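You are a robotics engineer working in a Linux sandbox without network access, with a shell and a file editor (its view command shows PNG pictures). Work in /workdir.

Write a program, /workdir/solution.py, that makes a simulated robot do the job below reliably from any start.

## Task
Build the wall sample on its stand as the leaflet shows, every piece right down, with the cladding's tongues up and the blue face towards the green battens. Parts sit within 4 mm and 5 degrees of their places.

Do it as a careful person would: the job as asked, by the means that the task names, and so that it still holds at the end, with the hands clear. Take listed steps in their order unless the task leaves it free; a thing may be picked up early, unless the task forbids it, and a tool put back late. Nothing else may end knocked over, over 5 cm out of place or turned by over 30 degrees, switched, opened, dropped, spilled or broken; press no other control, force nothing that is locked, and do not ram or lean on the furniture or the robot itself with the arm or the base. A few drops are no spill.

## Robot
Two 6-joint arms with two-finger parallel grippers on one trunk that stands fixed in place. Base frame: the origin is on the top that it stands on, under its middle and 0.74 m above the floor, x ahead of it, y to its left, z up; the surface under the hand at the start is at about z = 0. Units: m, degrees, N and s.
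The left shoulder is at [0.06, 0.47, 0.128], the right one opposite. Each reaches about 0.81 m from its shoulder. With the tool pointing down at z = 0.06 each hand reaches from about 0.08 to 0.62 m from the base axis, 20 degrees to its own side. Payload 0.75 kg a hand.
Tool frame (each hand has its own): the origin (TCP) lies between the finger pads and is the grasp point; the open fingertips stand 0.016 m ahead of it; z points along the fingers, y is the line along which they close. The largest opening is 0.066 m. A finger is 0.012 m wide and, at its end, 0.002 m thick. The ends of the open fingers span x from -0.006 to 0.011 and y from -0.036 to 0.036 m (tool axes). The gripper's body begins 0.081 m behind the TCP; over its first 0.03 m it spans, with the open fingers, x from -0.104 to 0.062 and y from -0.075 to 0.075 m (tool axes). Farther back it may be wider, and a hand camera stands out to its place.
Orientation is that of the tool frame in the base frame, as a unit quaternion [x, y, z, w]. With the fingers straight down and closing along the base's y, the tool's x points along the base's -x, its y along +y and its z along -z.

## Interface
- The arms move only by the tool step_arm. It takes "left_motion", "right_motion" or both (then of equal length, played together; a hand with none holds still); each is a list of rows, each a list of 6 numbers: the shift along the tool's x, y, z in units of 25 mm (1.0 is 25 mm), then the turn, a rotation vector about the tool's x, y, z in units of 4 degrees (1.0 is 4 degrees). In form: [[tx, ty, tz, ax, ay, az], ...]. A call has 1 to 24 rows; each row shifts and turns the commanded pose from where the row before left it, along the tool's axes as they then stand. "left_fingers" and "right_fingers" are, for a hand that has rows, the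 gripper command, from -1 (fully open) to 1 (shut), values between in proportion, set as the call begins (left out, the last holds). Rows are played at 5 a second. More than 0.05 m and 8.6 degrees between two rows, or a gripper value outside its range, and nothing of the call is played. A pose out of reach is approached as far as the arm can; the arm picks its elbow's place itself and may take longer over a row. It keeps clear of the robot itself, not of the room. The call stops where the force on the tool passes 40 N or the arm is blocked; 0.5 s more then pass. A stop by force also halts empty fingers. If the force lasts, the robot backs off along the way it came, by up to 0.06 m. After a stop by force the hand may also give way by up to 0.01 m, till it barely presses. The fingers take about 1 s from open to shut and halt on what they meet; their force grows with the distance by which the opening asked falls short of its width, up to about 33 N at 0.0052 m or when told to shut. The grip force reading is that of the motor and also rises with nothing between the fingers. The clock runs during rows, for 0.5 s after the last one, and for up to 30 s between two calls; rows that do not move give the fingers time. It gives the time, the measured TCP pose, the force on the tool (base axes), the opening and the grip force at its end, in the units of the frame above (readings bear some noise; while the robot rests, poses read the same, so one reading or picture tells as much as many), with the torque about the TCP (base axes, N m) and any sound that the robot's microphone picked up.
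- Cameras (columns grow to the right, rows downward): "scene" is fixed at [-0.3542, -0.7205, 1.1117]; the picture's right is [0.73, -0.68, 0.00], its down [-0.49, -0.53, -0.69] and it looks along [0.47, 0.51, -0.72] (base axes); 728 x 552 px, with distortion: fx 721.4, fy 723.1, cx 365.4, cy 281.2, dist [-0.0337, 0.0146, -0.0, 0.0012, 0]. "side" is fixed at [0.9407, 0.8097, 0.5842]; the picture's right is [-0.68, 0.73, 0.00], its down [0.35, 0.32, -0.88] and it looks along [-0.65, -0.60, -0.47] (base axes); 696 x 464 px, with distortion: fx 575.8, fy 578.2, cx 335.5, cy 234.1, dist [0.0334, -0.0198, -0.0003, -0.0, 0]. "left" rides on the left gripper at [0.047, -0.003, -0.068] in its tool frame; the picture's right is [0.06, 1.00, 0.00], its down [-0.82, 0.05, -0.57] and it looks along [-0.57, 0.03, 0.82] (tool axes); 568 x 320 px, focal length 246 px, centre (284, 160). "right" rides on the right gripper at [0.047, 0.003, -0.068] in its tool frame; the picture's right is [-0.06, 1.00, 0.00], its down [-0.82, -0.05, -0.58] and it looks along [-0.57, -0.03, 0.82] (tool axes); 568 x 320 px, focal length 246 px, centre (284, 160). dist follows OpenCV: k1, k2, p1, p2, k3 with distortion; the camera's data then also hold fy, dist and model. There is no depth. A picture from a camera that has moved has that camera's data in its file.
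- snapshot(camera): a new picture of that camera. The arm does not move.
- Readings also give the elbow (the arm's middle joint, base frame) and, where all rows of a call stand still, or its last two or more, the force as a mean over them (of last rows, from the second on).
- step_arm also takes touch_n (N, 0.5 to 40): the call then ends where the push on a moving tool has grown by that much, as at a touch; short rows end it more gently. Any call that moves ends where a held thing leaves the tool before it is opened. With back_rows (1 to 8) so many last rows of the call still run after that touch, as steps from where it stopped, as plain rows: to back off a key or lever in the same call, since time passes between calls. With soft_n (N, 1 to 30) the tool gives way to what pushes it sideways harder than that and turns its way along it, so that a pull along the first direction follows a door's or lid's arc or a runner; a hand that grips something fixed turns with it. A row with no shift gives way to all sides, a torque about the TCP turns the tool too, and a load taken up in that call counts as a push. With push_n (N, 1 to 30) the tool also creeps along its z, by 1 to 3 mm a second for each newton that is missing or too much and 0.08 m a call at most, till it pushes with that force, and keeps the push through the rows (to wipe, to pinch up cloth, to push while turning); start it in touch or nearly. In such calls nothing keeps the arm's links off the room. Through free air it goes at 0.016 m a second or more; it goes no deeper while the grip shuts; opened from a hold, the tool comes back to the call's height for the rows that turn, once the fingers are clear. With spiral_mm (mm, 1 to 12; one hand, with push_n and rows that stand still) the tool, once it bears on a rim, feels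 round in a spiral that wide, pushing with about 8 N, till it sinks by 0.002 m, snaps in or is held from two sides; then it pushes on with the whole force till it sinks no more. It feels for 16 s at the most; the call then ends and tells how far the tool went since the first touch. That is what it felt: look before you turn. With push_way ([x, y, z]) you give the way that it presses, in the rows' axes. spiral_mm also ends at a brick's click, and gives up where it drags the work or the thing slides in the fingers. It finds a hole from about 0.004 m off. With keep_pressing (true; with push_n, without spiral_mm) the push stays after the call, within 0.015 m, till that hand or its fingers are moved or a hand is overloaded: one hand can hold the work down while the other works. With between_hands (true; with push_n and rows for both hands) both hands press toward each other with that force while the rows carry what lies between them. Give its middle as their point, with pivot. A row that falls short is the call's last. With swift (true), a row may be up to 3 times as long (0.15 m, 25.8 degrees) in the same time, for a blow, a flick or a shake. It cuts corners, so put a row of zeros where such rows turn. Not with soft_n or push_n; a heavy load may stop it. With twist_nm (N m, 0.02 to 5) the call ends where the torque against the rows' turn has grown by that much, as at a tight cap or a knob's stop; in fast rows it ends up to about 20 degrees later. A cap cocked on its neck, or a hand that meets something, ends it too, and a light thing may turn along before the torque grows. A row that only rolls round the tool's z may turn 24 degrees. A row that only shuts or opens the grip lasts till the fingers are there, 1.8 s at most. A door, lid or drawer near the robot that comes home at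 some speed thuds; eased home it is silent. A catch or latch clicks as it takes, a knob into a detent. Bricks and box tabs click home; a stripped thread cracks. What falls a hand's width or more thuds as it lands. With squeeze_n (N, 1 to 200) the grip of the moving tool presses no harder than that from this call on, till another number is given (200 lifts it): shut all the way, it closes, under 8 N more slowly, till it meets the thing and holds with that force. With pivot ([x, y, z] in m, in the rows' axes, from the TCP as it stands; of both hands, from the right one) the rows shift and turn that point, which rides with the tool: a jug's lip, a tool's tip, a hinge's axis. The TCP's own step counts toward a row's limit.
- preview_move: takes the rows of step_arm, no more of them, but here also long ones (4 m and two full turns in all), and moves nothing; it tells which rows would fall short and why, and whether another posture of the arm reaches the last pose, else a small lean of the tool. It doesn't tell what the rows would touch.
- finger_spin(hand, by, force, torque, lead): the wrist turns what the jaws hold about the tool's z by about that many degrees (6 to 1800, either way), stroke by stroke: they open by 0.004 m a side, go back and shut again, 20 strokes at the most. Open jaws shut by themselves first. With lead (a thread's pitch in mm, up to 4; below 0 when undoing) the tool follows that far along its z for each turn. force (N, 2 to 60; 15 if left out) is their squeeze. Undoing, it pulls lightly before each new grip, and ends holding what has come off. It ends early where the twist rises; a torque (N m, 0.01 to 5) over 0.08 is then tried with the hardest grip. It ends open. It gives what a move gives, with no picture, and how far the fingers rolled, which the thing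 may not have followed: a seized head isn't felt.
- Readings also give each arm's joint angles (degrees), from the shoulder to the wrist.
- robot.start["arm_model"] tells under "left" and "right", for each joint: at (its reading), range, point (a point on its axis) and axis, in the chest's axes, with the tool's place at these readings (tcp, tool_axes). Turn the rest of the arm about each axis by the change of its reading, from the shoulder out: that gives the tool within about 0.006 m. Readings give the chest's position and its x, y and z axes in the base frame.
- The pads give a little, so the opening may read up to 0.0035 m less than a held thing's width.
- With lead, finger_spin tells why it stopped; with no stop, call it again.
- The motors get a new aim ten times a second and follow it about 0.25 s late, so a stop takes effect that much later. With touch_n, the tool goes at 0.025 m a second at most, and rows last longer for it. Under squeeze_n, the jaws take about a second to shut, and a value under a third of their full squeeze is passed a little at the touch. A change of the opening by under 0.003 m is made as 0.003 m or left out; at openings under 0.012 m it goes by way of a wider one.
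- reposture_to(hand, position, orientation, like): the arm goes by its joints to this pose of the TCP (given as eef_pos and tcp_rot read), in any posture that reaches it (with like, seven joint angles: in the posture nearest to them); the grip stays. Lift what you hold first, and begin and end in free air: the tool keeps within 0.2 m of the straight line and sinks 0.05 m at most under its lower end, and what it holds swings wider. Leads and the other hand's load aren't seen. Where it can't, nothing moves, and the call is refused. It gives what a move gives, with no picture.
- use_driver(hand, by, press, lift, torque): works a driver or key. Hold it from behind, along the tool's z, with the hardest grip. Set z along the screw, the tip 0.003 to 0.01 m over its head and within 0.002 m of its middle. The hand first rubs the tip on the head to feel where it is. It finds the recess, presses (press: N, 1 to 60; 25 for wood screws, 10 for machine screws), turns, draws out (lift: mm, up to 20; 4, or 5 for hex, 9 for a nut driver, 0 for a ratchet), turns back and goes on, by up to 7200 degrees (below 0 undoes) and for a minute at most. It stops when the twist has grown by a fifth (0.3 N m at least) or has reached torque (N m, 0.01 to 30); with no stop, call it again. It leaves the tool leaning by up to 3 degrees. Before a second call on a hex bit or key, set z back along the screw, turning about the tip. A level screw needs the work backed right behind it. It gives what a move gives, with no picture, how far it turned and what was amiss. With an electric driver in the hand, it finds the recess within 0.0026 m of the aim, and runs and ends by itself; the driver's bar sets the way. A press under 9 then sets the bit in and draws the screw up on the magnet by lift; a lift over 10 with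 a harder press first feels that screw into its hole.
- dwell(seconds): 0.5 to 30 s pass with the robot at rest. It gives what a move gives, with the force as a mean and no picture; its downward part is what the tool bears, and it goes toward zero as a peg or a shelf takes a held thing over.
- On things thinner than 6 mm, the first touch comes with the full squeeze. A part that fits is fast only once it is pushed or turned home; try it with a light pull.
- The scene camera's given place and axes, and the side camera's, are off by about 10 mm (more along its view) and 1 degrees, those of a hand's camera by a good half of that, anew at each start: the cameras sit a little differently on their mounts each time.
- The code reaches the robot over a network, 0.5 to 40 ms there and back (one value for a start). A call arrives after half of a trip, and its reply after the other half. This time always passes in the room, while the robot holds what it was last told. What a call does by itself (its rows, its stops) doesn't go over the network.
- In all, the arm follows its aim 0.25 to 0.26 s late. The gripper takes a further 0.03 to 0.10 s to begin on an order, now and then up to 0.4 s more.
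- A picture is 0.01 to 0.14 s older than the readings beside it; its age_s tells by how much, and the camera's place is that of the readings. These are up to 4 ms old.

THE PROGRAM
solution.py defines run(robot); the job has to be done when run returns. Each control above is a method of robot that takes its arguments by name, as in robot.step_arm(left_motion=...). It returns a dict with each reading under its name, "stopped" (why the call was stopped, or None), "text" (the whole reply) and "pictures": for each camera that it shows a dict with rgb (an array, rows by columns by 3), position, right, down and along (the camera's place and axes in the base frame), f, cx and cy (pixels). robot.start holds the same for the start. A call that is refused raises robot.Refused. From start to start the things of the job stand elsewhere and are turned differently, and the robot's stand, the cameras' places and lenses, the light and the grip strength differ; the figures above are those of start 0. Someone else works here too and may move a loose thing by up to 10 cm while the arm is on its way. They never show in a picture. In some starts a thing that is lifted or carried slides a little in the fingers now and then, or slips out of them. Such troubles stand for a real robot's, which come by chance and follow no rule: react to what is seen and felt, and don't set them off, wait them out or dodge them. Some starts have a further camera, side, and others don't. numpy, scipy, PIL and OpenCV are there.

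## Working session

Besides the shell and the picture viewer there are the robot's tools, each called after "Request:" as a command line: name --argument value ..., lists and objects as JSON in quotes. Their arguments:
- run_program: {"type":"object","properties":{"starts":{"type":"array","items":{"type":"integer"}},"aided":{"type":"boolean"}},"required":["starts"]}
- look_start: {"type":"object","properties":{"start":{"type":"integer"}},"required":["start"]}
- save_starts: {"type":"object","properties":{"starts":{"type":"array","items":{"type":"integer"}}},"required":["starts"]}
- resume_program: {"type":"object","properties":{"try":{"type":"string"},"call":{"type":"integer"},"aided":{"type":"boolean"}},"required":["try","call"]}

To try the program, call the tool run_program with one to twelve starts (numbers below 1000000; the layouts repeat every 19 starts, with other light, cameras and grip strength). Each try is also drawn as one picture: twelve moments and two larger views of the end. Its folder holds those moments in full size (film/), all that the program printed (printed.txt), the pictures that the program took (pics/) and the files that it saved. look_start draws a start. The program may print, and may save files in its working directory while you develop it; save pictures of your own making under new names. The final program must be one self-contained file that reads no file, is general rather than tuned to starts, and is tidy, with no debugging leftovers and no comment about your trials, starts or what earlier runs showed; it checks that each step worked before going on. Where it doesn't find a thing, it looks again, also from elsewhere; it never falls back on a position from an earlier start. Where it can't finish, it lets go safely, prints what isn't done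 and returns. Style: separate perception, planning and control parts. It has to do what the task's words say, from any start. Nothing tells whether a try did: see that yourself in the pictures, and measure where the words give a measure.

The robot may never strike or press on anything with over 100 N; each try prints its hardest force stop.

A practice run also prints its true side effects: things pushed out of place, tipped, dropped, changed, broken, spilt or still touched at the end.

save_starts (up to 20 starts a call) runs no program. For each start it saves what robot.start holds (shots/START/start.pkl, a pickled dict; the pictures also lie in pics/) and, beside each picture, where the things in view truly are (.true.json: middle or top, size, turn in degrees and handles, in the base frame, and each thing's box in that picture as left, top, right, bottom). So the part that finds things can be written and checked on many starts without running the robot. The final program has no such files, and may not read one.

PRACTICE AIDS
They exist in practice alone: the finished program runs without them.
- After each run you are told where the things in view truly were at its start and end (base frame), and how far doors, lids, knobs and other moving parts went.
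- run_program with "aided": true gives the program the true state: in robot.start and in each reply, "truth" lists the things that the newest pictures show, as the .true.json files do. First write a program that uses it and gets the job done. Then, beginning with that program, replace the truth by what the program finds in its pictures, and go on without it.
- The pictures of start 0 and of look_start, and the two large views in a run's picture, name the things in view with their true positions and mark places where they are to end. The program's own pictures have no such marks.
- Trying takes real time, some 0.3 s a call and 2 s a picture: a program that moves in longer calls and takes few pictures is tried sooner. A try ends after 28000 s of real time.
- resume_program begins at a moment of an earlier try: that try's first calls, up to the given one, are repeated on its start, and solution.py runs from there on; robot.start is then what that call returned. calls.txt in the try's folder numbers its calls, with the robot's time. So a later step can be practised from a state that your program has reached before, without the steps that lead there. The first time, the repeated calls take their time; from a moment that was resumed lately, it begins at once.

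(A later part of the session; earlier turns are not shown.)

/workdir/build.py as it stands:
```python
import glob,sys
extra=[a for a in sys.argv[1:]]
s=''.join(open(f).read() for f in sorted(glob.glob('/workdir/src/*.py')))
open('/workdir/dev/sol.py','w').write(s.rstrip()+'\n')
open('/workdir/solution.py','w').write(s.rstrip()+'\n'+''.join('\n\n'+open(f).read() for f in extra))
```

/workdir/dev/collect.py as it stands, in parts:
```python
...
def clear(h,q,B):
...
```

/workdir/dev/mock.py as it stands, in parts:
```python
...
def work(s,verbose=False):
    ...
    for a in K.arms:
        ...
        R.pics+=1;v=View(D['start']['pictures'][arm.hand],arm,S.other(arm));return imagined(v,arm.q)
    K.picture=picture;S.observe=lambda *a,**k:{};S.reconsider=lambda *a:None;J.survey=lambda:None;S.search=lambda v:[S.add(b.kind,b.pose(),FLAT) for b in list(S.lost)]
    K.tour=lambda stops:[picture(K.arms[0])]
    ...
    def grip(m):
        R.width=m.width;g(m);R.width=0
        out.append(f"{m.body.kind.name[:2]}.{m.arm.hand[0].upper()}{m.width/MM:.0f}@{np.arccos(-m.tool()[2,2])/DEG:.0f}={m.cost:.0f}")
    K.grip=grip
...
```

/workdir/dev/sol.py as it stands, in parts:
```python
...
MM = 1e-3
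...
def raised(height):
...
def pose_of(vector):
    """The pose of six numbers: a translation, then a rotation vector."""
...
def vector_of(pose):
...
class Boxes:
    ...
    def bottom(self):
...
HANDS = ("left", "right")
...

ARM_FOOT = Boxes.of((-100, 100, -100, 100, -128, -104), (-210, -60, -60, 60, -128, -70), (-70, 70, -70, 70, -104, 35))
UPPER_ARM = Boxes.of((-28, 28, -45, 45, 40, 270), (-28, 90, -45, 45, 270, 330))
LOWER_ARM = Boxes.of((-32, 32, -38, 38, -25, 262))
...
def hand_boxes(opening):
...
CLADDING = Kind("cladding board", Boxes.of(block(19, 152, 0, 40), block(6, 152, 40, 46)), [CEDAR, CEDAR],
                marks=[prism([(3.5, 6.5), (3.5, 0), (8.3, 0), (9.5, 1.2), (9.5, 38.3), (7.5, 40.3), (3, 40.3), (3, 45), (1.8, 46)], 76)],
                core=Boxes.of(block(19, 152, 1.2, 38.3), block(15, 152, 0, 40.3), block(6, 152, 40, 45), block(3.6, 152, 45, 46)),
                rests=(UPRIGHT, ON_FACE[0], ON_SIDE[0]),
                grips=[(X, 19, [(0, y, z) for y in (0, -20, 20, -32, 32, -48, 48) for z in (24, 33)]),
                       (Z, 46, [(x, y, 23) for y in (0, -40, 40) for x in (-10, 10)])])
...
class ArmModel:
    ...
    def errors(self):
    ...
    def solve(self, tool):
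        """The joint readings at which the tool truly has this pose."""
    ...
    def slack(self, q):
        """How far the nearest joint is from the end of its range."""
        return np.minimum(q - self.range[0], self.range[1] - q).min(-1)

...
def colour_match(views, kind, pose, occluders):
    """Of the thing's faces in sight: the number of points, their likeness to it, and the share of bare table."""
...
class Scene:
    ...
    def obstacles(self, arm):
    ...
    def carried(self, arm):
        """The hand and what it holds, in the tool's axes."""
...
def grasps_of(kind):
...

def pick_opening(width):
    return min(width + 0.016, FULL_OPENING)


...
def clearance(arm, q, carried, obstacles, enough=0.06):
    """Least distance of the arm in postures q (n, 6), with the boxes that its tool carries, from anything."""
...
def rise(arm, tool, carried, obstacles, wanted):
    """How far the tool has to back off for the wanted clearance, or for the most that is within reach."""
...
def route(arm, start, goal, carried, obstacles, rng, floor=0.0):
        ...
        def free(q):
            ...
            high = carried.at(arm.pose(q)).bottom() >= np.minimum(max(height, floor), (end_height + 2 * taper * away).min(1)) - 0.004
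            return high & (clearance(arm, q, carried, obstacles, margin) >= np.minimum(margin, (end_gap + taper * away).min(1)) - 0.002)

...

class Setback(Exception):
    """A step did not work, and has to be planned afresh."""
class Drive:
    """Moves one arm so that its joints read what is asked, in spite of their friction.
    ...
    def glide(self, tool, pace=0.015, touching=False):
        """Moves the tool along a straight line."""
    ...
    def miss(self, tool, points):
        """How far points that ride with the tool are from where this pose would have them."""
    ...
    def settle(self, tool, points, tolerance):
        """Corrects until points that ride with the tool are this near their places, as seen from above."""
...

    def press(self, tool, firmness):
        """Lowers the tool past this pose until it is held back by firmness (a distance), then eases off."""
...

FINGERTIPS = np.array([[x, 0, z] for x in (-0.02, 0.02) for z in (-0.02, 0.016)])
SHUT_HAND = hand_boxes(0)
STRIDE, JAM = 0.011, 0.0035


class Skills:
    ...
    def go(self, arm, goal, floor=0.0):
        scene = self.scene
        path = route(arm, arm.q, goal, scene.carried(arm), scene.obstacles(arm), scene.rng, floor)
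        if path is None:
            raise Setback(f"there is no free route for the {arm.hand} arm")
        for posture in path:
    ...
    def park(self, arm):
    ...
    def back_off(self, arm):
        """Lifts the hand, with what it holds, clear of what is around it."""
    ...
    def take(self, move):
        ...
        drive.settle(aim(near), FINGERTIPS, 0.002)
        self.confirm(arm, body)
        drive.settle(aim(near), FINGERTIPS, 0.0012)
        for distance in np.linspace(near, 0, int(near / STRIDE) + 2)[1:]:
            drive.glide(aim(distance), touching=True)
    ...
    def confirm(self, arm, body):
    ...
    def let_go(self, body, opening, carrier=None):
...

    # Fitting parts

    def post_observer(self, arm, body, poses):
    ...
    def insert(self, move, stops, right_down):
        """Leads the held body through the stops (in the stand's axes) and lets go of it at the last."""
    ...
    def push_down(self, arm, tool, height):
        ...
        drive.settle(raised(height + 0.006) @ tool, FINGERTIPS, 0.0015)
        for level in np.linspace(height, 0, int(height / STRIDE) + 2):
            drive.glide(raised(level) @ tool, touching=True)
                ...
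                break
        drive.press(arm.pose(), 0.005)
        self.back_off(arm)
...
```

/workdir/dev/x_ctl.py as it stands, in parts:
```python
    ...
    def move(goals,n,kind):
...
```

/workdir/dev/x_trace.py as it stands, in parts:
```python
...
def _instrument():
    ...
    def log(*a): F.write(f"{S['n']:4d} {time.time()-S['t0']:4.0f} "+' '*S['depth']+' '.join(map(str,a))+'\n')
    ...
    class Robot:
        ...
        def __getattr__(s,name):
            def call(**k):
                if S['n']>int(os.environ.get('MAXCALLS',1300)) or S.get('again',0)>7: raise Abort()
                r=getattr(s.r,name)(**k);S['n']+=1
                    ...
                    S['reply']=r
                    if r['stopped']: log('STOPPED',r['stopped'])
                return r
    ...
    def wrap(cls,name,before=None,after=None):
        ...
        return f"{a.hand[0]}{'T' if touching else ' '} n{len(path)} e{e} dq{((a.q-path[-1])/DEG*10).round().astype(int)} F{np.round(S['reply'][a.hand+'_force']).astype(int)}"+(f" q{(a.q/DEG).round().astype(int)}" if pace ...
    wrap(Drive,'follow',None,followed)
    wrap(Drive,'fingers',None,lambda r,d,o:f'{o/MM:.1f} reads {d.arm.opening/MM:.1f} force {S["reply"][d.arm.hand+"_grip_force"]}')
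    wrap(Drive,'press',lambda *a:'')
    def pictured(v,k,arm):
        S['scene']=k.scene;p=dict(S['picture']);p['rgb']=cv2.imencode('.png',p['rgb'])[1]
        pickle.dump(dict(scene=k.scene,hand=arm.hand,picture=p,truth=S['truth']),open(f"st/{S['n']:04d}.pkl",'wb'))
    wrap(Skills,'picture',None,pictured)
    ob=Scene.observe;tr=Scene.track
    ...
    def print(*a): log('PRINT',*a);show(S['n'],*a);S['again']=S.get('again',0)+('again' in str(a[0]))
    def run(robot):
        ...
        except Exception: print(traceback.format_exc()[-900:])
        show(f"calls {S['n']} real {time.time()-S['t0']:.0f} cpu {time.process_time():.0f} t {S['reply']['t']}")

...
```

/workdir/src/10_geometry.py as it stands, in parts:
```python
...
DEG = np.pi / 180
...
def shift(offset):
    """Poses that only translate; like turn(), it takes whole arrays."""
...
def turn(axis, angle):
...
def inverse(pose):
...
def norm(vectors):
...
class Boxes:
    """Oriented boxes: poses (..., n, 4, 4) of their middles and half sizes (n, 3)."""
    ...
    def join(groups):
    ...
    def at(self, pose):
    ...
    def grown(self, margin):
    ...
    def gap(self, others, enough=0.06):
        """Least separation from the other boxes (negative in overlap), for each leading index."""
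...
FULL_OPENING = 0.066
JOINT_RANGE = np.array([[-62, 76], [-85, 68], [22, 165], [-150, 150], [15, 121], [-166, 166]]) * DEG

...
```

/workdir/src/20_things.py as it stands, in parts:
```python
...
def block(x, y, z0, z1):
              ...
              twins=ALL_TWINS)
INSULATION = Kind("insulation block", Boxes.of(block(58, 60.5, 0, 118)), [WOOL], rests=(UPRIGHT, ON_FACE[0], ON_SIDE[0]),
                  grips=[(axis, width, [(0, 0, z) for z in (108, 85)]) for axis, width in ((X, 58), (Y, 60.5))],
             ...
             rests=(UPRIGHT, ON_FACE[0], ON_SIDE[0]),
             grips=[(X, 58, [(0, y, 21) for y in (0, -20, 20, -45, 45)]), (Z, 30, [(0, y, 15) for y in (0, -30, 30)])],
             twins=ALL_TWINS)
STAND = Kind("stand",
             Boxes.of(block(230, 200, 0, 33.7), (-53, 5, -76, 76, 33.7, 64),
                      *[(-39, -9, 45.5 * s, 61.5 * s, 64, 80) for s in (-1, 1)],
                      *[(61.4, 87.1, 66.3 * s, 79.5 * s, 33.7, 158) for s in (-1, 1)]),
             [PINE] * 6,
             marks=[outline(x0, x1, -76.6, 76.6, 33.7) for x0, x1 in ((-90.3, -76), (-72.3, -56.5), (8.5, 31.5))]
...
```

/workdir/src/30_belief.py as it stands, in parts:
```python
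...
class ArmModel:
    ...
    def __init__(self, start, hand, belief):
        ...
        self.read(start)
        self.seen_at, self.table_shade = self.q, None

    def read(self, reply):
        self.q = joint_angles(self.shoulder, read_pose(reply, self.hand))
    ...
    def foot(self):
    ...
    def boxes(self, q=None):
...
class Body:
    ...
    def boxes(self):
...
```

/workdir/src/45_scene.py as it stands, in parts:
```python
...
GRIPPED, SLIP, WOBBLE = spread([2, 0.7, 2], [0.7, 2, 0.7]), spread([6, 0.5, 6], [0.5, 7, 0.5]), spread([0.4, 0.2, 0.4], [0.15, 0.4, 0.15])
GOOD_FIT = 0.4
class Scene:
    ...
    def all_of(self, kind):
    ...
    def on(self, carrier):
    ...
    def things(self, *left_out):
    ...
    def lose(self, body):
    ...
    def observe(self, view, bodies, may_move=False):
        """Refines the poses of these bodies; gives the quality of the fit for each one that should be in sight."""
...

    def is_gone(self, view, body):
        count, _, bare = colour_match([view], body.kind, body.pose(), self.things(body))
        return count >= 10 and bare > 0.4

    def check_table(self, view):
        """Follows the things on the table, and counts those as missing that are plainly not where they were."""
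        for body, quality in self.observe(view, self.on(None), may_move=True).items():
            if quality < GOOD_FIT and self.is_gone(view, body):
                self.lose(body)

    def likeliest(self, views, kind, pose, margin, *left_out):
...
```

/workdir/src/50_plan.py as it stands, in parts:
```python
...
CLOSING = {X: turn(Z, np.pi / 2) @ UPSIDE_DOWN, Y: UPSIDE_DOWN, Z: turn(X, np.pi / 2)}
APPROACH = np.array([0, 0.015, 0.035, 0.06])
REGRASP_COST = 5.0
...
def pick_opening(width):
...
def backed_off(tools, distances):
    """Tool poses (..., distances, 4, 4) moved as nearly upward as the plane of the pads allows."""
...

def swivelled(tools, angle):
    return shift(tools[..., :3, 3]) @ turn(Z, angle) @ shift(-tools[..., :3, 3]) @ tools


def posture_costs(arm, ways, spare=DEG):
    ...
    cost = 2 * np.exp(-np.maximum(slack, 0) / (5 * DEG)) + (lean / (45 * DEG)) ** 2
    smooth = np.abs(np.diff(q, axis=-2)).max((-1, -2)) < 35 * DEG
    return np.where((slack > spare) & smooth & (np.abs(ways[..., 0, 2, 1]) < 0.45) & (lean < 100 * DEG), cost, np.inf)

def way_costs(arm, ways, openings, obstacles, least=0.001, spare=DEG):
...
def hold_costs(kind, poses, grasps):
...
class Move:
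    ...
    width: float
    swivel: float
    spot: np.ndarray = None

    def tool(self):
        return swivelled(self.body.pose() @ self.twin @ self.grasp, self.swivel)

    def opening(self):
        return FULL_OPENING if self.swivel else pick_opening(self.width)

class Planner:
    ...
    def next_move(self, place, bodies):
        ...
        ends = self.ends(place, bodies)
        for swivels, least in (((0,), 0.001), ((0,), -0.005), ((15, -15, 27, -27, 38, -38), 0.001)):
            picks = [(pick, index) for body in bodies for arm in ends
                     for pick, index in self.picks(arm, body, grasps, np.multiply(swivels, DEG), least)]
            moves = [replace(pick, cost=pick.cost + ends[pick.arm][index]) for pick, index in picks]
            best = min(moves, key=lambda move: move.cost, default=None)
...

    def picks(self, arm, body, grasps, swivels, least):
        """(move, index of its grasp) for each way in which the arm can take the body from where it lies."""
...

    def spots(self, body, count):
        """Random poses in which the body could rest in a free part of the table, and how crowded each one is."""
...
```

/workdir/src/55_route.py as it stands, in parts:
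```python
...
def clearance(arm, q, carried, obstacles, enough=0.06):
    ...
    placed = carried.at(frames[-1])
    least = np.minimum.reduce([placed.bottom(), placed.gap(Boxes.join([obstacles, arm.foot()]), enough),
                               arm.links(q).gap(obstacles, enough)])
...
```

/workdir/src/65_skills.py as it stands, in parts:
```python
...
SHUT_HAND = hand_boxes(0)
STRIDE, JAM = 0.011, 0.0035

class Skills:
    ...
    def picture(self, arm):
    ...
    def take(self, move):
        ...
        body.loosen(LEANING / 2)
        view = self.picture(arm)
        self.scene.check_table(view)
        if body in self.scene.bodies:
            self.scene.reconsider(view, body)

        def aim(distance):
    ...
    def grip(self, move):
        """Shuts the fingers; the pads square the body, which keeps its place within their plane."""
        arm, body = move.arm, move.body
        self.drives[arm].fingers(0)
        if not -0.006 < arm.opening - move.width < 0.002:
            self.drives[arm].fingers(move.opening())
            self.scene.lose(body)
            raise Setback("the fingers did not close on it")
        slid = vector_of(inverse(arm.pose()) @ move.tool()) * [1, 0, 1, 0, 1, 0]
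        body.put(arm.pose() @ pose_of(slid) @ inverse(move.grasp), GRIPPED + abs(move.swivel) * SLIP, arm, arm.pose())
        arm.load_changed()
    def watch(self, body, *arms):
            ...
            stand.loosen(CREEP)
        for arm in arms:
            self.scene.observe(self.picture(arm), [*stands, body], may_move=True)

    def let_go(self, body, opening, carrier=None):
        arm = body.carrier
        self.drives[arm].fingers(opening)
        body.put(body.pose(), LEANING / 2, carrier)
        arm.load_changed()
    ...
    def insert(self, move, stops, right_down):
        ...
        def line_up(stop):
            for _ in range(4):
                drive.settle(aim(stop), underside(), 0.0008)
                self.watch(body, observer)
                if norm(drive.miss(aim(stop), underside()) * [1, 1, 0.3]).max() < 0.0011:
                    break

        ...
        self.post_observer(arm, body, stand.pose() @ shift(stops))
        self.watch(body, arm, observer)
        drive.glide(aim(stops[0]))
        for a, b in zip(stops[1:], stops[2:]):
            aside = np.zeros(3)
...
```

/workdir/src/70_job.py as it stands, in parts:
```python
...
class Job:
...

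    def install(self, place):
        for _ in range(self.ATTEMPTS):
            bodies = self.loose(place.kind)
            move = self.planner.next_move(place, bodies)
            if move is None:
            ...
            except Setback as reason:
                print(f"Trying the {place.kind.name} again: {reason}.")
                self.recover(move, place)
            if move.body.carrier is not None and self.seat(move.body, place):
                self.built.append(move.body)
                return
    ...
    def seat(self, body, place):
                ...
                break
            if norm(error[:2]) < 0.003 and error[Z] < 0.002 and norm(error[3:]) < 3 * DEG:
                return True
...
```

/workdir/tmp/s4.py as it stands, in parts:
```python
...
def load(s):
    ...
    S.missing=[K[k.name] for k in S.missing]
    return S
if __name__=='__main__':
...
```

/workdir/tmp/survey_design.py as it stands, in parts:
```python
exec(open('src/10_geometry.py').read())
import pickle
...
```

```bash
cd /workdir; python3 - <<'EOF'
import re
def sub(f,a,b,n=1):
    s=open(f).read();assert s.count(a)>=1,(f,a);open(f,'w').write(s.replace(a,b) if n==0 else s.replace(a,b,n))
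G,T,B,P,R,K,J=['src/'+x for x in ('10_geometry.py','20_things.py','30_belief.py','50_plan.py','55_route.py','65_skills.py','70_job.py')]
sub(G,'[22, 165]','[22, 147]')
sub(T,'block(58, 60.5, 0, 118)','block(58, 60.5, 0, 119.5)')
sub(T,'grips=[(X, 58, [(0, y, 21) for y in (0, -20, 20, -45, 45)]),','grips=[(X, 58, [(0, y, z) for z in (21, 28) for y in (0, -20, 20, -45, 45)]),')
sub(B,"        self.seen_at, self.table_shade = self.q, None\n","        self.seen_at, self.table_shade = self.q, None\n        self.troubles = []  # postures in which a step went wrong\n")
sub(R,"placed.gap(Boxes.join([obstacles, arm.foot()]), enough)","placed.gap(Boxes.join([obstacles, arm.foot(), arm.foot()[[-1]].grown(0.012)]), enough)")
sub(P,'''def swivelled(tools, angle):
    return shift(tools[..., :3, 3]) @ turn(Z, angle) @ shift(-tools[..., :3, 3]) @ tools
''','''def skewed(tools, skew):
    """Tool poses swivelled and rolled out of square with the thing, which the shutting pads then turn."""
    level = shift(tools[..., :3, 3] - [0, 0, 0.008]) @ turn(Z, np.arctan2(tools[..., 1, 1], tools[..., 0, 1]))
    return level @ turn(Z, skew[0]) @ turn(Y, skew[1]) @ inverse(level) @ tools
''')
sub(P,"APPROACH = np","SQUARE = np.zeros((1, 2))\nSKEWS = np.concatenate([np.array([(15, 0), (27, 0), (38, 0), (0, 8), (0, 13), (0, 21), (0, 30)]) * side for side in (-DEG, DEG)])\nAPPROACH = np")
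sub(P,"    smooth = np.abs(np.diff(q, axis=-2))","    for trouble in arm.troubles:\n        cost += 4 * np.exp(-np.square(norm((q - trouble)[..., :5]).min(-1) / (18 * DEG)))\n    smooth = np.abs(np.diff(q, axis=-2))")
sub(P,"< 0.45) &","< 0.55) &")
sub(P,"    swivel: float\n","    skew: np.ndarray\n")
sub(P,"swivelled(self.body.pose() @ self.twin @ self.grasp, self.swivel)","skewed(self.body.pose() @ self.twin @ self.grasp, self.skew)")
sub(P,"FULL_OPENING if self.swivel else","FULL_OPENING if self.skew.any() else")
sub(P,'''        for swivels, least in (((0,), 0.001), ((0,), -0.005), ((15, -15, 27, -27, 38, -38), 0.001)):
            picks = [(pick, index) for body in bodies for arm in ends
                     for pick, index in self.picks(arm, body, grasps, np.multiply(swivels, DEG), least)]
''','''        for skews, least in ((SQUARE, 0.001), (SQUARE, -0.005), (SKEWS, 0.001)):
            picks = [pick for body in bodies for arm in ends for pick in self.picks(arm, body, grasps, skews, least)]
''')
s=open(P).read();a=s.index("    def picks(self");b=s.index("    def spots(self")
s=s[:a]+'''    def picks(self, arm, body, grasps, skews, least):
        """(move, index of its grasp) for each way in which the arm can take the body from where it lies."""
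        others = self.scene.things(body)
        for twin in body.kind.twins:
            pose = body.pose() @ twin
            for skew in skews:
                ways = backed_off(skewed(pose @ grasps.tools, skew), APPROACH)
                openings = np.array([FULL_OPENING if skew.any() else pick_opening(width) for width in grasps.widths])
                costs = way_costs(arm, ways, openings, Boxes.join([others, body.boxes()]) if skew.any() else others, least)
                costs += hold_costs(body.kind, pose, grasps) + norm(skew) / (12 * DEG)
                for index in np.flatnonzero(np.isfinite(costs)):
                    held = body.kind.boxes.at(ways[index, 0] @ inverse(grasps.tools[index]))
                    if not skew.any() or held.gap(Boxes.join([others, arm.foot()])) > 0.003:
                        yield Move(costs[index], arm, body, twin, grasps.tools[index], grasps.widths[index], skew), index

'''+s[b:];open(P,'w').write(s)
sub(K,"abs(move.swivel) * SLIP","norm(move.skew) * SLIP")
sub(K,"STRIDE, JAM = 0.011, 0.0035","STRIDE, JAM = 0.011, 0.005")
sub(K,'''                drive.settle(aim(stop), underside(), 0.0008)
                self.watch(body, observer)''','''                drive.settle(aim(stop), underside(), 0.0008)
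                self.watch(body, arm, observer)''')
sub(K,'''                    break
                self.watch(body, observer)
                roll =''','''                    break
                self.watch(body, arm, observer)
                roll =''')
sub(K,'''        for arm in arms:
            self.scene.observe(self.picture(arm), [*stands, body], may_move=True)
''','''        for arm in arms:
            view = self.picture(arm)
            self.scene.check(view, stands)
            self.scene.observe(view, [body], may_move=True)
            if stands != self.scene.all_of(STAND):
                raise Setback("the stand is not where it was")
''')
sub(K,'''        view = self.picture(arm)
        if self.scene.observe(view, [body], may_move=True).get(body, 1) < GOOD_FIT and self.scene.is_gone(view, body):
            self.scene.lose(body)
''','''        self.scene.check(self.picture(arm), [body])
''')
S='src/45_scene.py'
sub(S,'''    def is_gone(self, view, body):
        count, _, bare = colour_match([view], body.kind, body.pose(), self.things(body))
        return count >= 10 and bare > 0.4

    def check_table(self, view):
        """Follows the things on the table, and counts those as missing that are plainly not where they were."""
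        for body, quality in self.observe(view, self.on(None), may_move=True).items():
            if quality < GOOD_FIT and self.is_gone(view, body):
                self.lose(body)
''','''    def check(self, view, bodies):
        """Follows these bodies, and counts those as missing that are plainly not where they were."""
        for body, quality in self.observe(view, bodies, may_move=True).items():
            count, _, bare = colour_match([view], body.kind, body.pose(), self.things(body))
            if quality < GOOD_FIT and count >= 10 and bare > 0.4:
                self.lose(body)

    def check_table(self, view):
        self.check(view, self.on(None))
''')
sub(J,'''                print(f"Trying the {place.kind.name} again: {reason}.")
                self.recover(move, place)
''','''                print(f"Trying the {place.kind.name} again: {reason}.")
                move.arm.troubles.append(move.arm.q)
                self.recover(move, place)
''')
sub(J,'''    def install(self, place):
''','''    def install(self, place):
        for arm in self.arms:
            arm.troubles.clear()
''')
sub(J,'''        arm, body = move.arm, move.body
        for _ in range(4):
''','''        arm, body = move.arm, move.body
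        if body in self.scene.on(None):
            self.scene.lose(body)
        for _ in range(4):
''')
sub(J,"error[Z] < 0.002 and","error[Z] < (0.0022 if pushes_left == 2 else 0.0033) and")
EOF
sed -i 's/^    return S$/    for a in S.arms.values(): a.troubles=[];a.range=np.sort(mirrored(a.hand,JOINT_RANGE.T),0)\n    return S/' tmp/s4.py
sed -i 's/S.observe=lambda \*a,\*\*k:{};/S.observe=lambda *a,**k:{};/; s/={m.cost:.0f}")/={m.cost:.0f}"+(f"~{(m.skew\/DEG).round()}" if m.skew.any() else ""))/' dev/mock.py
python3 build.py; time python3 dev/mock.py 11 15 9 4
```

```text
11: pl.L12@0=3 [1.2] st.L15@30=16 st.R15@0=3 [2.0] cl.R19@14=3 [2.1] cl.R19@7=3 [2.3] FAIL Unfinished('the cladding board could not be fitted') calls 147 rows 984 pics 94 20s
15: (gap 60/12/13) pl.L12@4=7 [1.2] st.L15@10=1 [1.8] cl.L19@21=4 [2.6] cl.R19@14=8 cl.L19@0=2 [1.9] cl.R19@7=8 cl.L19@7=2 [1.9] ba.L38@7=1 [1.7] ba.L38@0=2 [1.3] fi.L22@14=1 [1.4] in.R60@45=9 [1.6] st.L16@60=6 [1.3] st.R16@45=7 [1.3] to.R58@27=16~[ -0. -13.] to.L58@7=3 [1.6] calls 445 rows 3105 pics 223 47s
9: pl.L12@6=1 [1.1] st.L15@14=3 [1.2] cl.R19@14=3 [2.3] cl.R19@7=2 [1.3] cl.R19@45=11 cl.R19@7=2 [2.0] ba.L38@14=3 [2.8] ba.L38@21=2 [1.6] fi.L22@0=4 [1.0] in.R60@7=51 in.L58@30=10 in.L60@30=3 [2.5] st.L16@45=6 [1.3] st.R30@7=11 st.L16@45=5 [1.3] to.R58@21=12 to.L58@7=5 [1.3] calls 481 rows 3179 pics 235 43s
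4: pl.L12@7=2 [1.2] st.L15@14=6 [1.7] cl.R19@14=3 [2.1] cl.R19@7=1 [2.1] cl.R19@7=1 [1.9] ba.L38@30=4 [1.3] ba.L38@30=7 [1.4] (gap 3/3/27) fi.L22@45=23 fi.R22@14=4 [1.3] in.R60@7=6 [1.3] st.R16@7=5 [1.3] st.R16@30=3 [1.0] to.R58@45=11 [1.4] calls 409 rows 2745 pics 211 35s
real	1m23.082s
user	2m15.581s
sys	0m8.366s
```

```bash
cd /workdir; cat > tmp/p4.py <<'EOF'
from s4 import *
np.set_printoptions(suppress=True,precision=1,linewidth=200)
S=load(11);S.lost=[];arm=S.arms['right'];b=min(S.all_of(CLADDING),key=lambda b:b.pose()[0,3]);print(b.pose()[:3,3]/MM,b.pose()[:2,1],arm.errors())
g=grasps_of(CLADDING)
for sk in np.array([(0,21),(0,-21),(0,30),(0,-30),(0,36),(0,-36),(38,0),(-38,0),(15,30),(-15,30),(15,-30),(-15,-30)])*DEG:
    ways=backed_off(skewed(b.pose()@g.tools,sk),APPROACH);q=arm.solve(ways);sl=arm.slack(q).min(1)
    gap=clearance(arm,q.reshape(-1,6),hand_boxes(.066),S.things()).reshape(-1,4).min(1)
    i=np.argmax(np.minimum(sl/DEG,gap/MM));print(sk/DEG,sl.max()/DEG,sl[i]/DEG,gap[i]/MM,q[i,0]/DEG,g.tools[i,:3,3]/MM)
EOF
cd tmp; python3 p4.py
```

```text
[  21.  -283.7    0. ] [-0. -1.] (array([ 0.1, -0.5,  0.1]), array([-0., -0.,  0., -0.,  0., -0.]))
[ 0. 21.] 15.45369608406084 -3.339373623016781 3.346050611765113 [ 79.3 -13.9 149.9  32.5  43.4 150.3] [  0. -32.  33.]
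[  0. -21.] 15.453696084060905 -3.339373623016781 -2.0152623625595347 [ 79.3 -13.9 149.9  32.5  43.4 -29.7] [  0. -32.  33.]
[ 0. 30.] 13.288063951515424 -0.3192558472627314 -0.7262938597931692 [ 71.9  -7.8 147.3  36.2  54.2 140.1] [  0. -20.  33.]
[  0. -30.] 13.28806395151554 0.3616096857457097 -1.3454984343673377 [ 72.4  -6.8 146.6  31.2  59.2 -36.9] [ 0.  0. 33.]
[ 0. 36.] 11.39729560172832 0.05917552094663005 -3.550771349709601 [ 67.3  -4.3 146.9  40.4  57.8 132.4] [  0. -20.  33.]
[  0. -36.] 11.397295601728498 -3.536581861340136 -3.5367976524609666 [ 65.2  -7.4 150.5  39.5  58.2 -49.1] [ 0.  0. 33.]
[38.  0.] 18.8929915775704 -10.939016561067868 0.25622248653518753 [ 81.8 -19.5 157.9  49.3  26.7 -84.5] [  0. -48.  33.]
[-38.   0.] 18.69336111674108 -2.978631516485923 -5.876350155023559 [ 79.    6.6 138.1  20.9  76.1  17.6] [ 0. 32. 33.]
[15. 30.] 13.893483396682019 0.8025379732049831 -0.7138293406247714 [ 73.3  -6.8 146.2  30.4  59.1 131.5] [ 0.  0. 33.]
[-15.  30.] 12.792946985230424 -0.33246378041125024 -0.7437441866290639 [ 72.8  -7.8 147.3  42.2  47.8 150.3] [  0. -48.  33.]
[ 15. -30.] 13.893483396681917 -1.2312564291711783 -1.325555203697884 [ 74.5  -8.2 148.2  25.2  63.  -45.2] [ 0. 32. 33.]
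[-15. -30.] 12.792946985230424 -0.9053698475327396 -1.7389625283868657 [ 71.1  -7.9 147.9  37.2  54.2 -28.4] [  0. -20.  33.]
```

```bash
cd /workdir; cat > tmp/ed.py <<'EOF'
def sub(f,a,b,n=1):
    s=open(f).read();assert s.count(a)>=1,(f,a);open(f,'w').write(s.replace(a,b) if n==0 else s.replace(a,b,n))
def between(f,a,b,new):
    s=open(f).read();i=s.index(a);j=s.index(b,i) if b else len(s);open(f,'w').write(s[:i]+new+s[j:])
G,T,B,E,F,S,P,R,V,C,K,J=['/workdir/src/'+x+'.py' for x in ('10_geometry','20_things','30_belief','35_edges','40_search','45_scene','50_plan','55_route','57_view','60_control','65_skills','70_job')]
EOF
python3 - <<'EOF'
import sys;sys.path.insert(0,'tmp')
from ed import *
sub(G,'[22, 147]','[22, 156]')
sub(G,"\nARM_FOOT =","FOLD, MOST_FOLD = np.array([0, 0, 1, 0, 0.19, 0]), 160.5 * DEG  # elbow and wrist together bring the hand to the shoulder\n\nARM_FOOT =")
sub(B,"        return np.minimum(q - self.range[0], self.range[1] - q).min(-1)","        return np.minimum(np.minimum(q - self.range[0], self.range[1] - q).min(-1), MOST_FOLD - q @ FOLD)")
sub(P,'''def pick_opening(width):
    return min(width + 0.016, FULL_OPENING)''','''def pick_opening(width, skew=SQUARE[0]):
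    return np.minimum(width + 0.016 + 0.027 * norm(skew), FULL_OPENING)''')
sub(P,"FULL_OPENING if self.skew.any() else pick_opening(self.width)","pick_opening(self.width, self.skew)")
sub(P,'''                openings = np.array([FULL_OPENING if skew.any() else pick_opening(width) for width in grasps.widths])
                costs = way_costs(arm, ways, openings, Boxes.join([others, body.boxes()]) if skew.any() else others, least)''','''                obstacles = Boxes.join([others, body.boxes()]) if skew.any() else others
                costs = way_costs(arm, ways, pick_opening(grasps.widths, skew), obstacles, least)''')
sub(K,'''        scene = self.scene
        distance = rise(arm, arm.pose(), scene.carried(arm) if scene.on(arm) else SHUT_HAND, scene.obstacles(arm), 0.03)
''','''        scene = self.scene
        around = Boxes.join([scene.obstacles(arm), *[body.boxes().grown(0.02) for body in scene.lost]])
        distance = rise(arm, arm.pose(), scene.carried(arm) if scene.on(arm) else SHUT_HAND, around, 0.03)
''')
sub(R,"return high & (clearance","return high & (arm.slack(q) >= min(arm.slack(ends).min(), 0) - DEG) & (clearance")
EOF
python3 build.py; time python3 dev/mock.py 11 15 14 17
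```

```text
11: pl.L12@0=3 [1.2] st.L15@30=16 st.R15@0=3 [2.0] cl.R19@14=3 [2.1] cl.R19@7=2 [2.3] cl.R19@0=8~[ 0. 30.] [2.1] ba.L25@21=20 ba.R25@21=14 [1.3] ba.L38@30=6 [1.3] fi.L22@30=14 fi.R22@7=2 [1.3] in.R60@14=3 [1.3] st.L16@45=7 [1.6] st.R16@30=3 [1.4] to.R58@14=5 [1.6] calls 456 rows 3144 pics 223 43s
15: (gap 60/12/13) pl.L12@4=7 [1.2] st.L15@10=1 [1.8] cl.L19@21=4 [2.6] cl.R19@14=8 cl.L19@0=2 [1.9] cl.R19@7=8 cl.L19@7=2 [1.9] ba.L38@7=1 [1.7] ba.L38@0=2 [1.3] fi.L22@14=1 [1.4] in.R60@45=8 [1.6] st.L16@60=6 [1.3] st.R16@45=7 [1.3] to.R58@0=16~[ -0. -13.] to.L58@7=3 [1.9] calls 445 rows 3092 pics 223 48s
14: pl.L12@1=19 pl.L12@45=8 [1.4] st.L15@45=6 [1.0] cl.R19@30=9 [1.9] cl.R19@21=6 [1.6] cl.R19@46=9~[ -0. -21.] [1.8] ba.L38@7=4 [1.5] ba.L38@44=9~[ 0. 21.] [1.6] fi.L22@14=2 [1.1] in.R60@7=13 in.L60@14=6 [1.2] st.L30@30=4 [1.2] st.R58@21=8 st.L30@21=2 [1.9] to.R58@45=9 [1.5] calls 445 rows 3026 pics 223 39s
17: (gap 60/10/10) pl.L12@0=9 [1.2] st.L15@10=1 [1.7] cl.L19@21=5 [2.1] cl.R19@7=8 cl.L19@0=1 [1.6] cl.R19@30=6 [1.0] ba.L38@0=1 [1.8] ba.L38@14=3 [1.8] fi.L22@14=1 [1.0] in.R58@7=11 in.L60@7=5 [1.4] st.L16@30=4 [2.3] st.R58@30=12 st.L30@21=5 [1.3] to.R58@7=10 to.L58@14=3 [1.5] calls 464 rows 3009 pics 229 43s
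real	1m32.483s
user	2m43.858s
sys	0m8.814s
```

```bash
cd /workdir; python3 - <<'EOF'
import sys;sys.path.insert(0,'tmp')
from ed import *
sub(C,'''    def press(self, tool, firmness):''','''    def descend(self, tool):
        """Goes to this pose stride by stride; tells whether it got there without meeting anything."""
        start = self.arm.pose()
        motion = vector_of(inverse(start) @ tool)
        for share in np.linspace(0, 1, int(norm(motion[:3]) / STRIDE) + 2)[1:]:
            self.glide(start @ pose_of(motion * share), touching=True)
            if self.miss(start @ pose_of(motion * share), FINGERTIPS)[:, Z].mean() > JAM:
                return False
        return True

    def press(self, tool, firmness):''')
sub(C,'''class Setback(Exception):''','''FINGERTIPS = np.array([[x, 0, z] for x in (-0.02, 0.02) for z in (-0.02, 0.016)])
STRIDE, JAM = 0.011, 0.005  # the longest step near things, and the lag that tells that it met one


class Setback(Exception):''')
between(K,"FINGERTIPS = np","SHUT_HAND =","")
sub(K,"STRIDE, JAM = 0.011, 0.005\n","")
between(K,"        for distance in np.linspace(near, 0","        self.confirm(arm, body)\n        drive.settle(aim(0)",'''        if not drive.descend(aim(0)):
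            raise Setback("the fingers met something")
''')
between(K,"        for level in np.linspace(height, 0","        drive.press(arm.pose(), 0.005)","        drive.descend(tool)\n")
sub(K,'''    # Fitting parts
''','''    def leave(self, body):
        """Lowers a held body onto whatever is below it, and lets go."""
        arm = body.carrier
        with suppress(Setback):
            self.drives[arm].descend(raised(-body.boxes().bottom()) @ arm.pose())
        self.let_go(body, pick_opening(arm.opening))
        self.back_off(arm)

    # Fitting parts
''')
sub(J,'''        for arm in self.arms:
            with suppress(Setback):
                self.skills.park(arm)
''','''        for arm in self.arms:
            with suppress(Setback):
                for body in self.scene.on(arm):
                    self.skills.leave(body)
                self.skills.park(arm)
''')
f='dev/x_trace.py'
sub(f,"if r['stopped']: log('STOPPED',r['stopped'])","if r['stopped']: log('STOPPED',r['stopped'],[(r[h+'_eef_pos'],r[h+'_gripper_width'],r[h+'_force']) for h in HANDS if h+'_motion' in k],r['text'][-200:] if 'left the tool' in r['stopped'] else '')")
sub(f,"    wrap(Drive,'follow',None,followed)\n","""    wrap(Drive,'follow',None,followed)
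    fo=Drive.follow;CT=open('ctl.pkl','wb',buffering=0)
    def follow(d,path,pace=0.03,touching=False):
        q0,l0=d.arm.q,d.lag.copy();fo(d,path,pace,touching)
        pickle.dump((S['n'],d.arm.hand,q0,path[-1],d.arm.q,l0,d.lag.copy(),touching,d.arm.opening,S['reply'][d.arm.hand+'_force'],S['reply'][d.arm.hand+'_wrist_torque']),CT)
    Drive.follow=follow
""")
sub(f,"    wrap(Drive,'press',lambda *a:'')\n","    wrap(Drive,'press',lambda *a:'')\n    wrap(Drive,'descend',None,lambda r,*a:'' if r else 'JAM')\n")
sub(f,"t {S['reply']['t']}\")","t {S['reply']['t']} rss {__import__('resource').getrusage(0).ru_maxrss//1000}\")")
sub(f,"S.get('again',0)>7","S.get('again',0)>9")
sub(f,"'MAXCALLS',1300","'MAXCALLS',1400")
EOF
python3 build.py; df -h /workdir | tail -1; du -sh runs/016_start3 runs; free -m; cat tmp/s2.py | head -40
```

```text
/dev/vda        252G  4.0G   78G   5% /
207M	runs/016_start3
2.3G	runs
               total        used        free      shared  buff/cache   available
Mem:            3984         337        3495          13         381        3647
Swap:              0           0           0
import sys;sys.path[:0]=['/workdir/dev','/workdir/tmp']
from off import *
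def work(s):
    D=survey_log(s);t0=time.time();S=Scene(D['start']);V=make_views(D,S.arms);log=[]
    m0=S.fit
    def m(v,k,*a):
        r=m0(v,k,*a);log.append((r[0],k,r[1]));return r
    S.fit=m
    S.calibrate(V);t1=time.time();S.search(V);out=f'{s} {time.time()-t0:.0f}s miss {[k.name for k in S.missing]} '
    T=truths(D);st=[t for t in T if t['name']=='sample stand'][0];C=S.all_of(STAND)[0].pose()@inverse(true_pose(st))
    for b in S.bodies:
        p=inverse(C)@b.pose();cc=b.kind.centre(p)
        good=max([x for x,k,q in log if k is b.kind and norm(k.centre(q)-b.kind.centre(b.pose()))<.03]+[0])
        if b.kind is RACK: out+=f'rack {good:.2f}, ';continue
        t=min([t for t in T if KIND[t['name']] is b.kind],key=lambda t:norm(cc[:2]-np.array(t['centre'][:2])));q=true_pose(t)
        e=min([vector_of(inverse(q@shift(b.kind.middle))@p@tw@shift(b.kind.middle)) for tw in b.kind.twins],key=norm) if q is not None else None
        if e is None: out+=f'{b.kind.name[:4]} lying z {b.boxes().bottom()/MM:.0f} {b.boxes().top()/MM:.0f}, '
        elif norm(e[:3])>4*MM or norm(e[3:])>2.5*DEG or 0<good<.33 and b.kind.grips: out+=f"{b.kind.name[:4]} {good:.2f} {(e/spread(1,1)).round().astype(int)}, "
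    del S.fit
    for v in V: v.image=None
    pickle.dump(S,open(f'/workdir/tmp/scene{s}.pkl','wb'))
    return out
if __name__=='__main__':
    from multiprocessing import Pool
    for o in Pool(2).imap(work,list(map(int,sys.argv[1:])) or STARTS,1): print(o,flush=True)
```

```bash
cd /workdir; python3 build.py dev/x_trace.py; rm -rf runs/014_*/st runs/015_*/st
```

```text
(no output)
```

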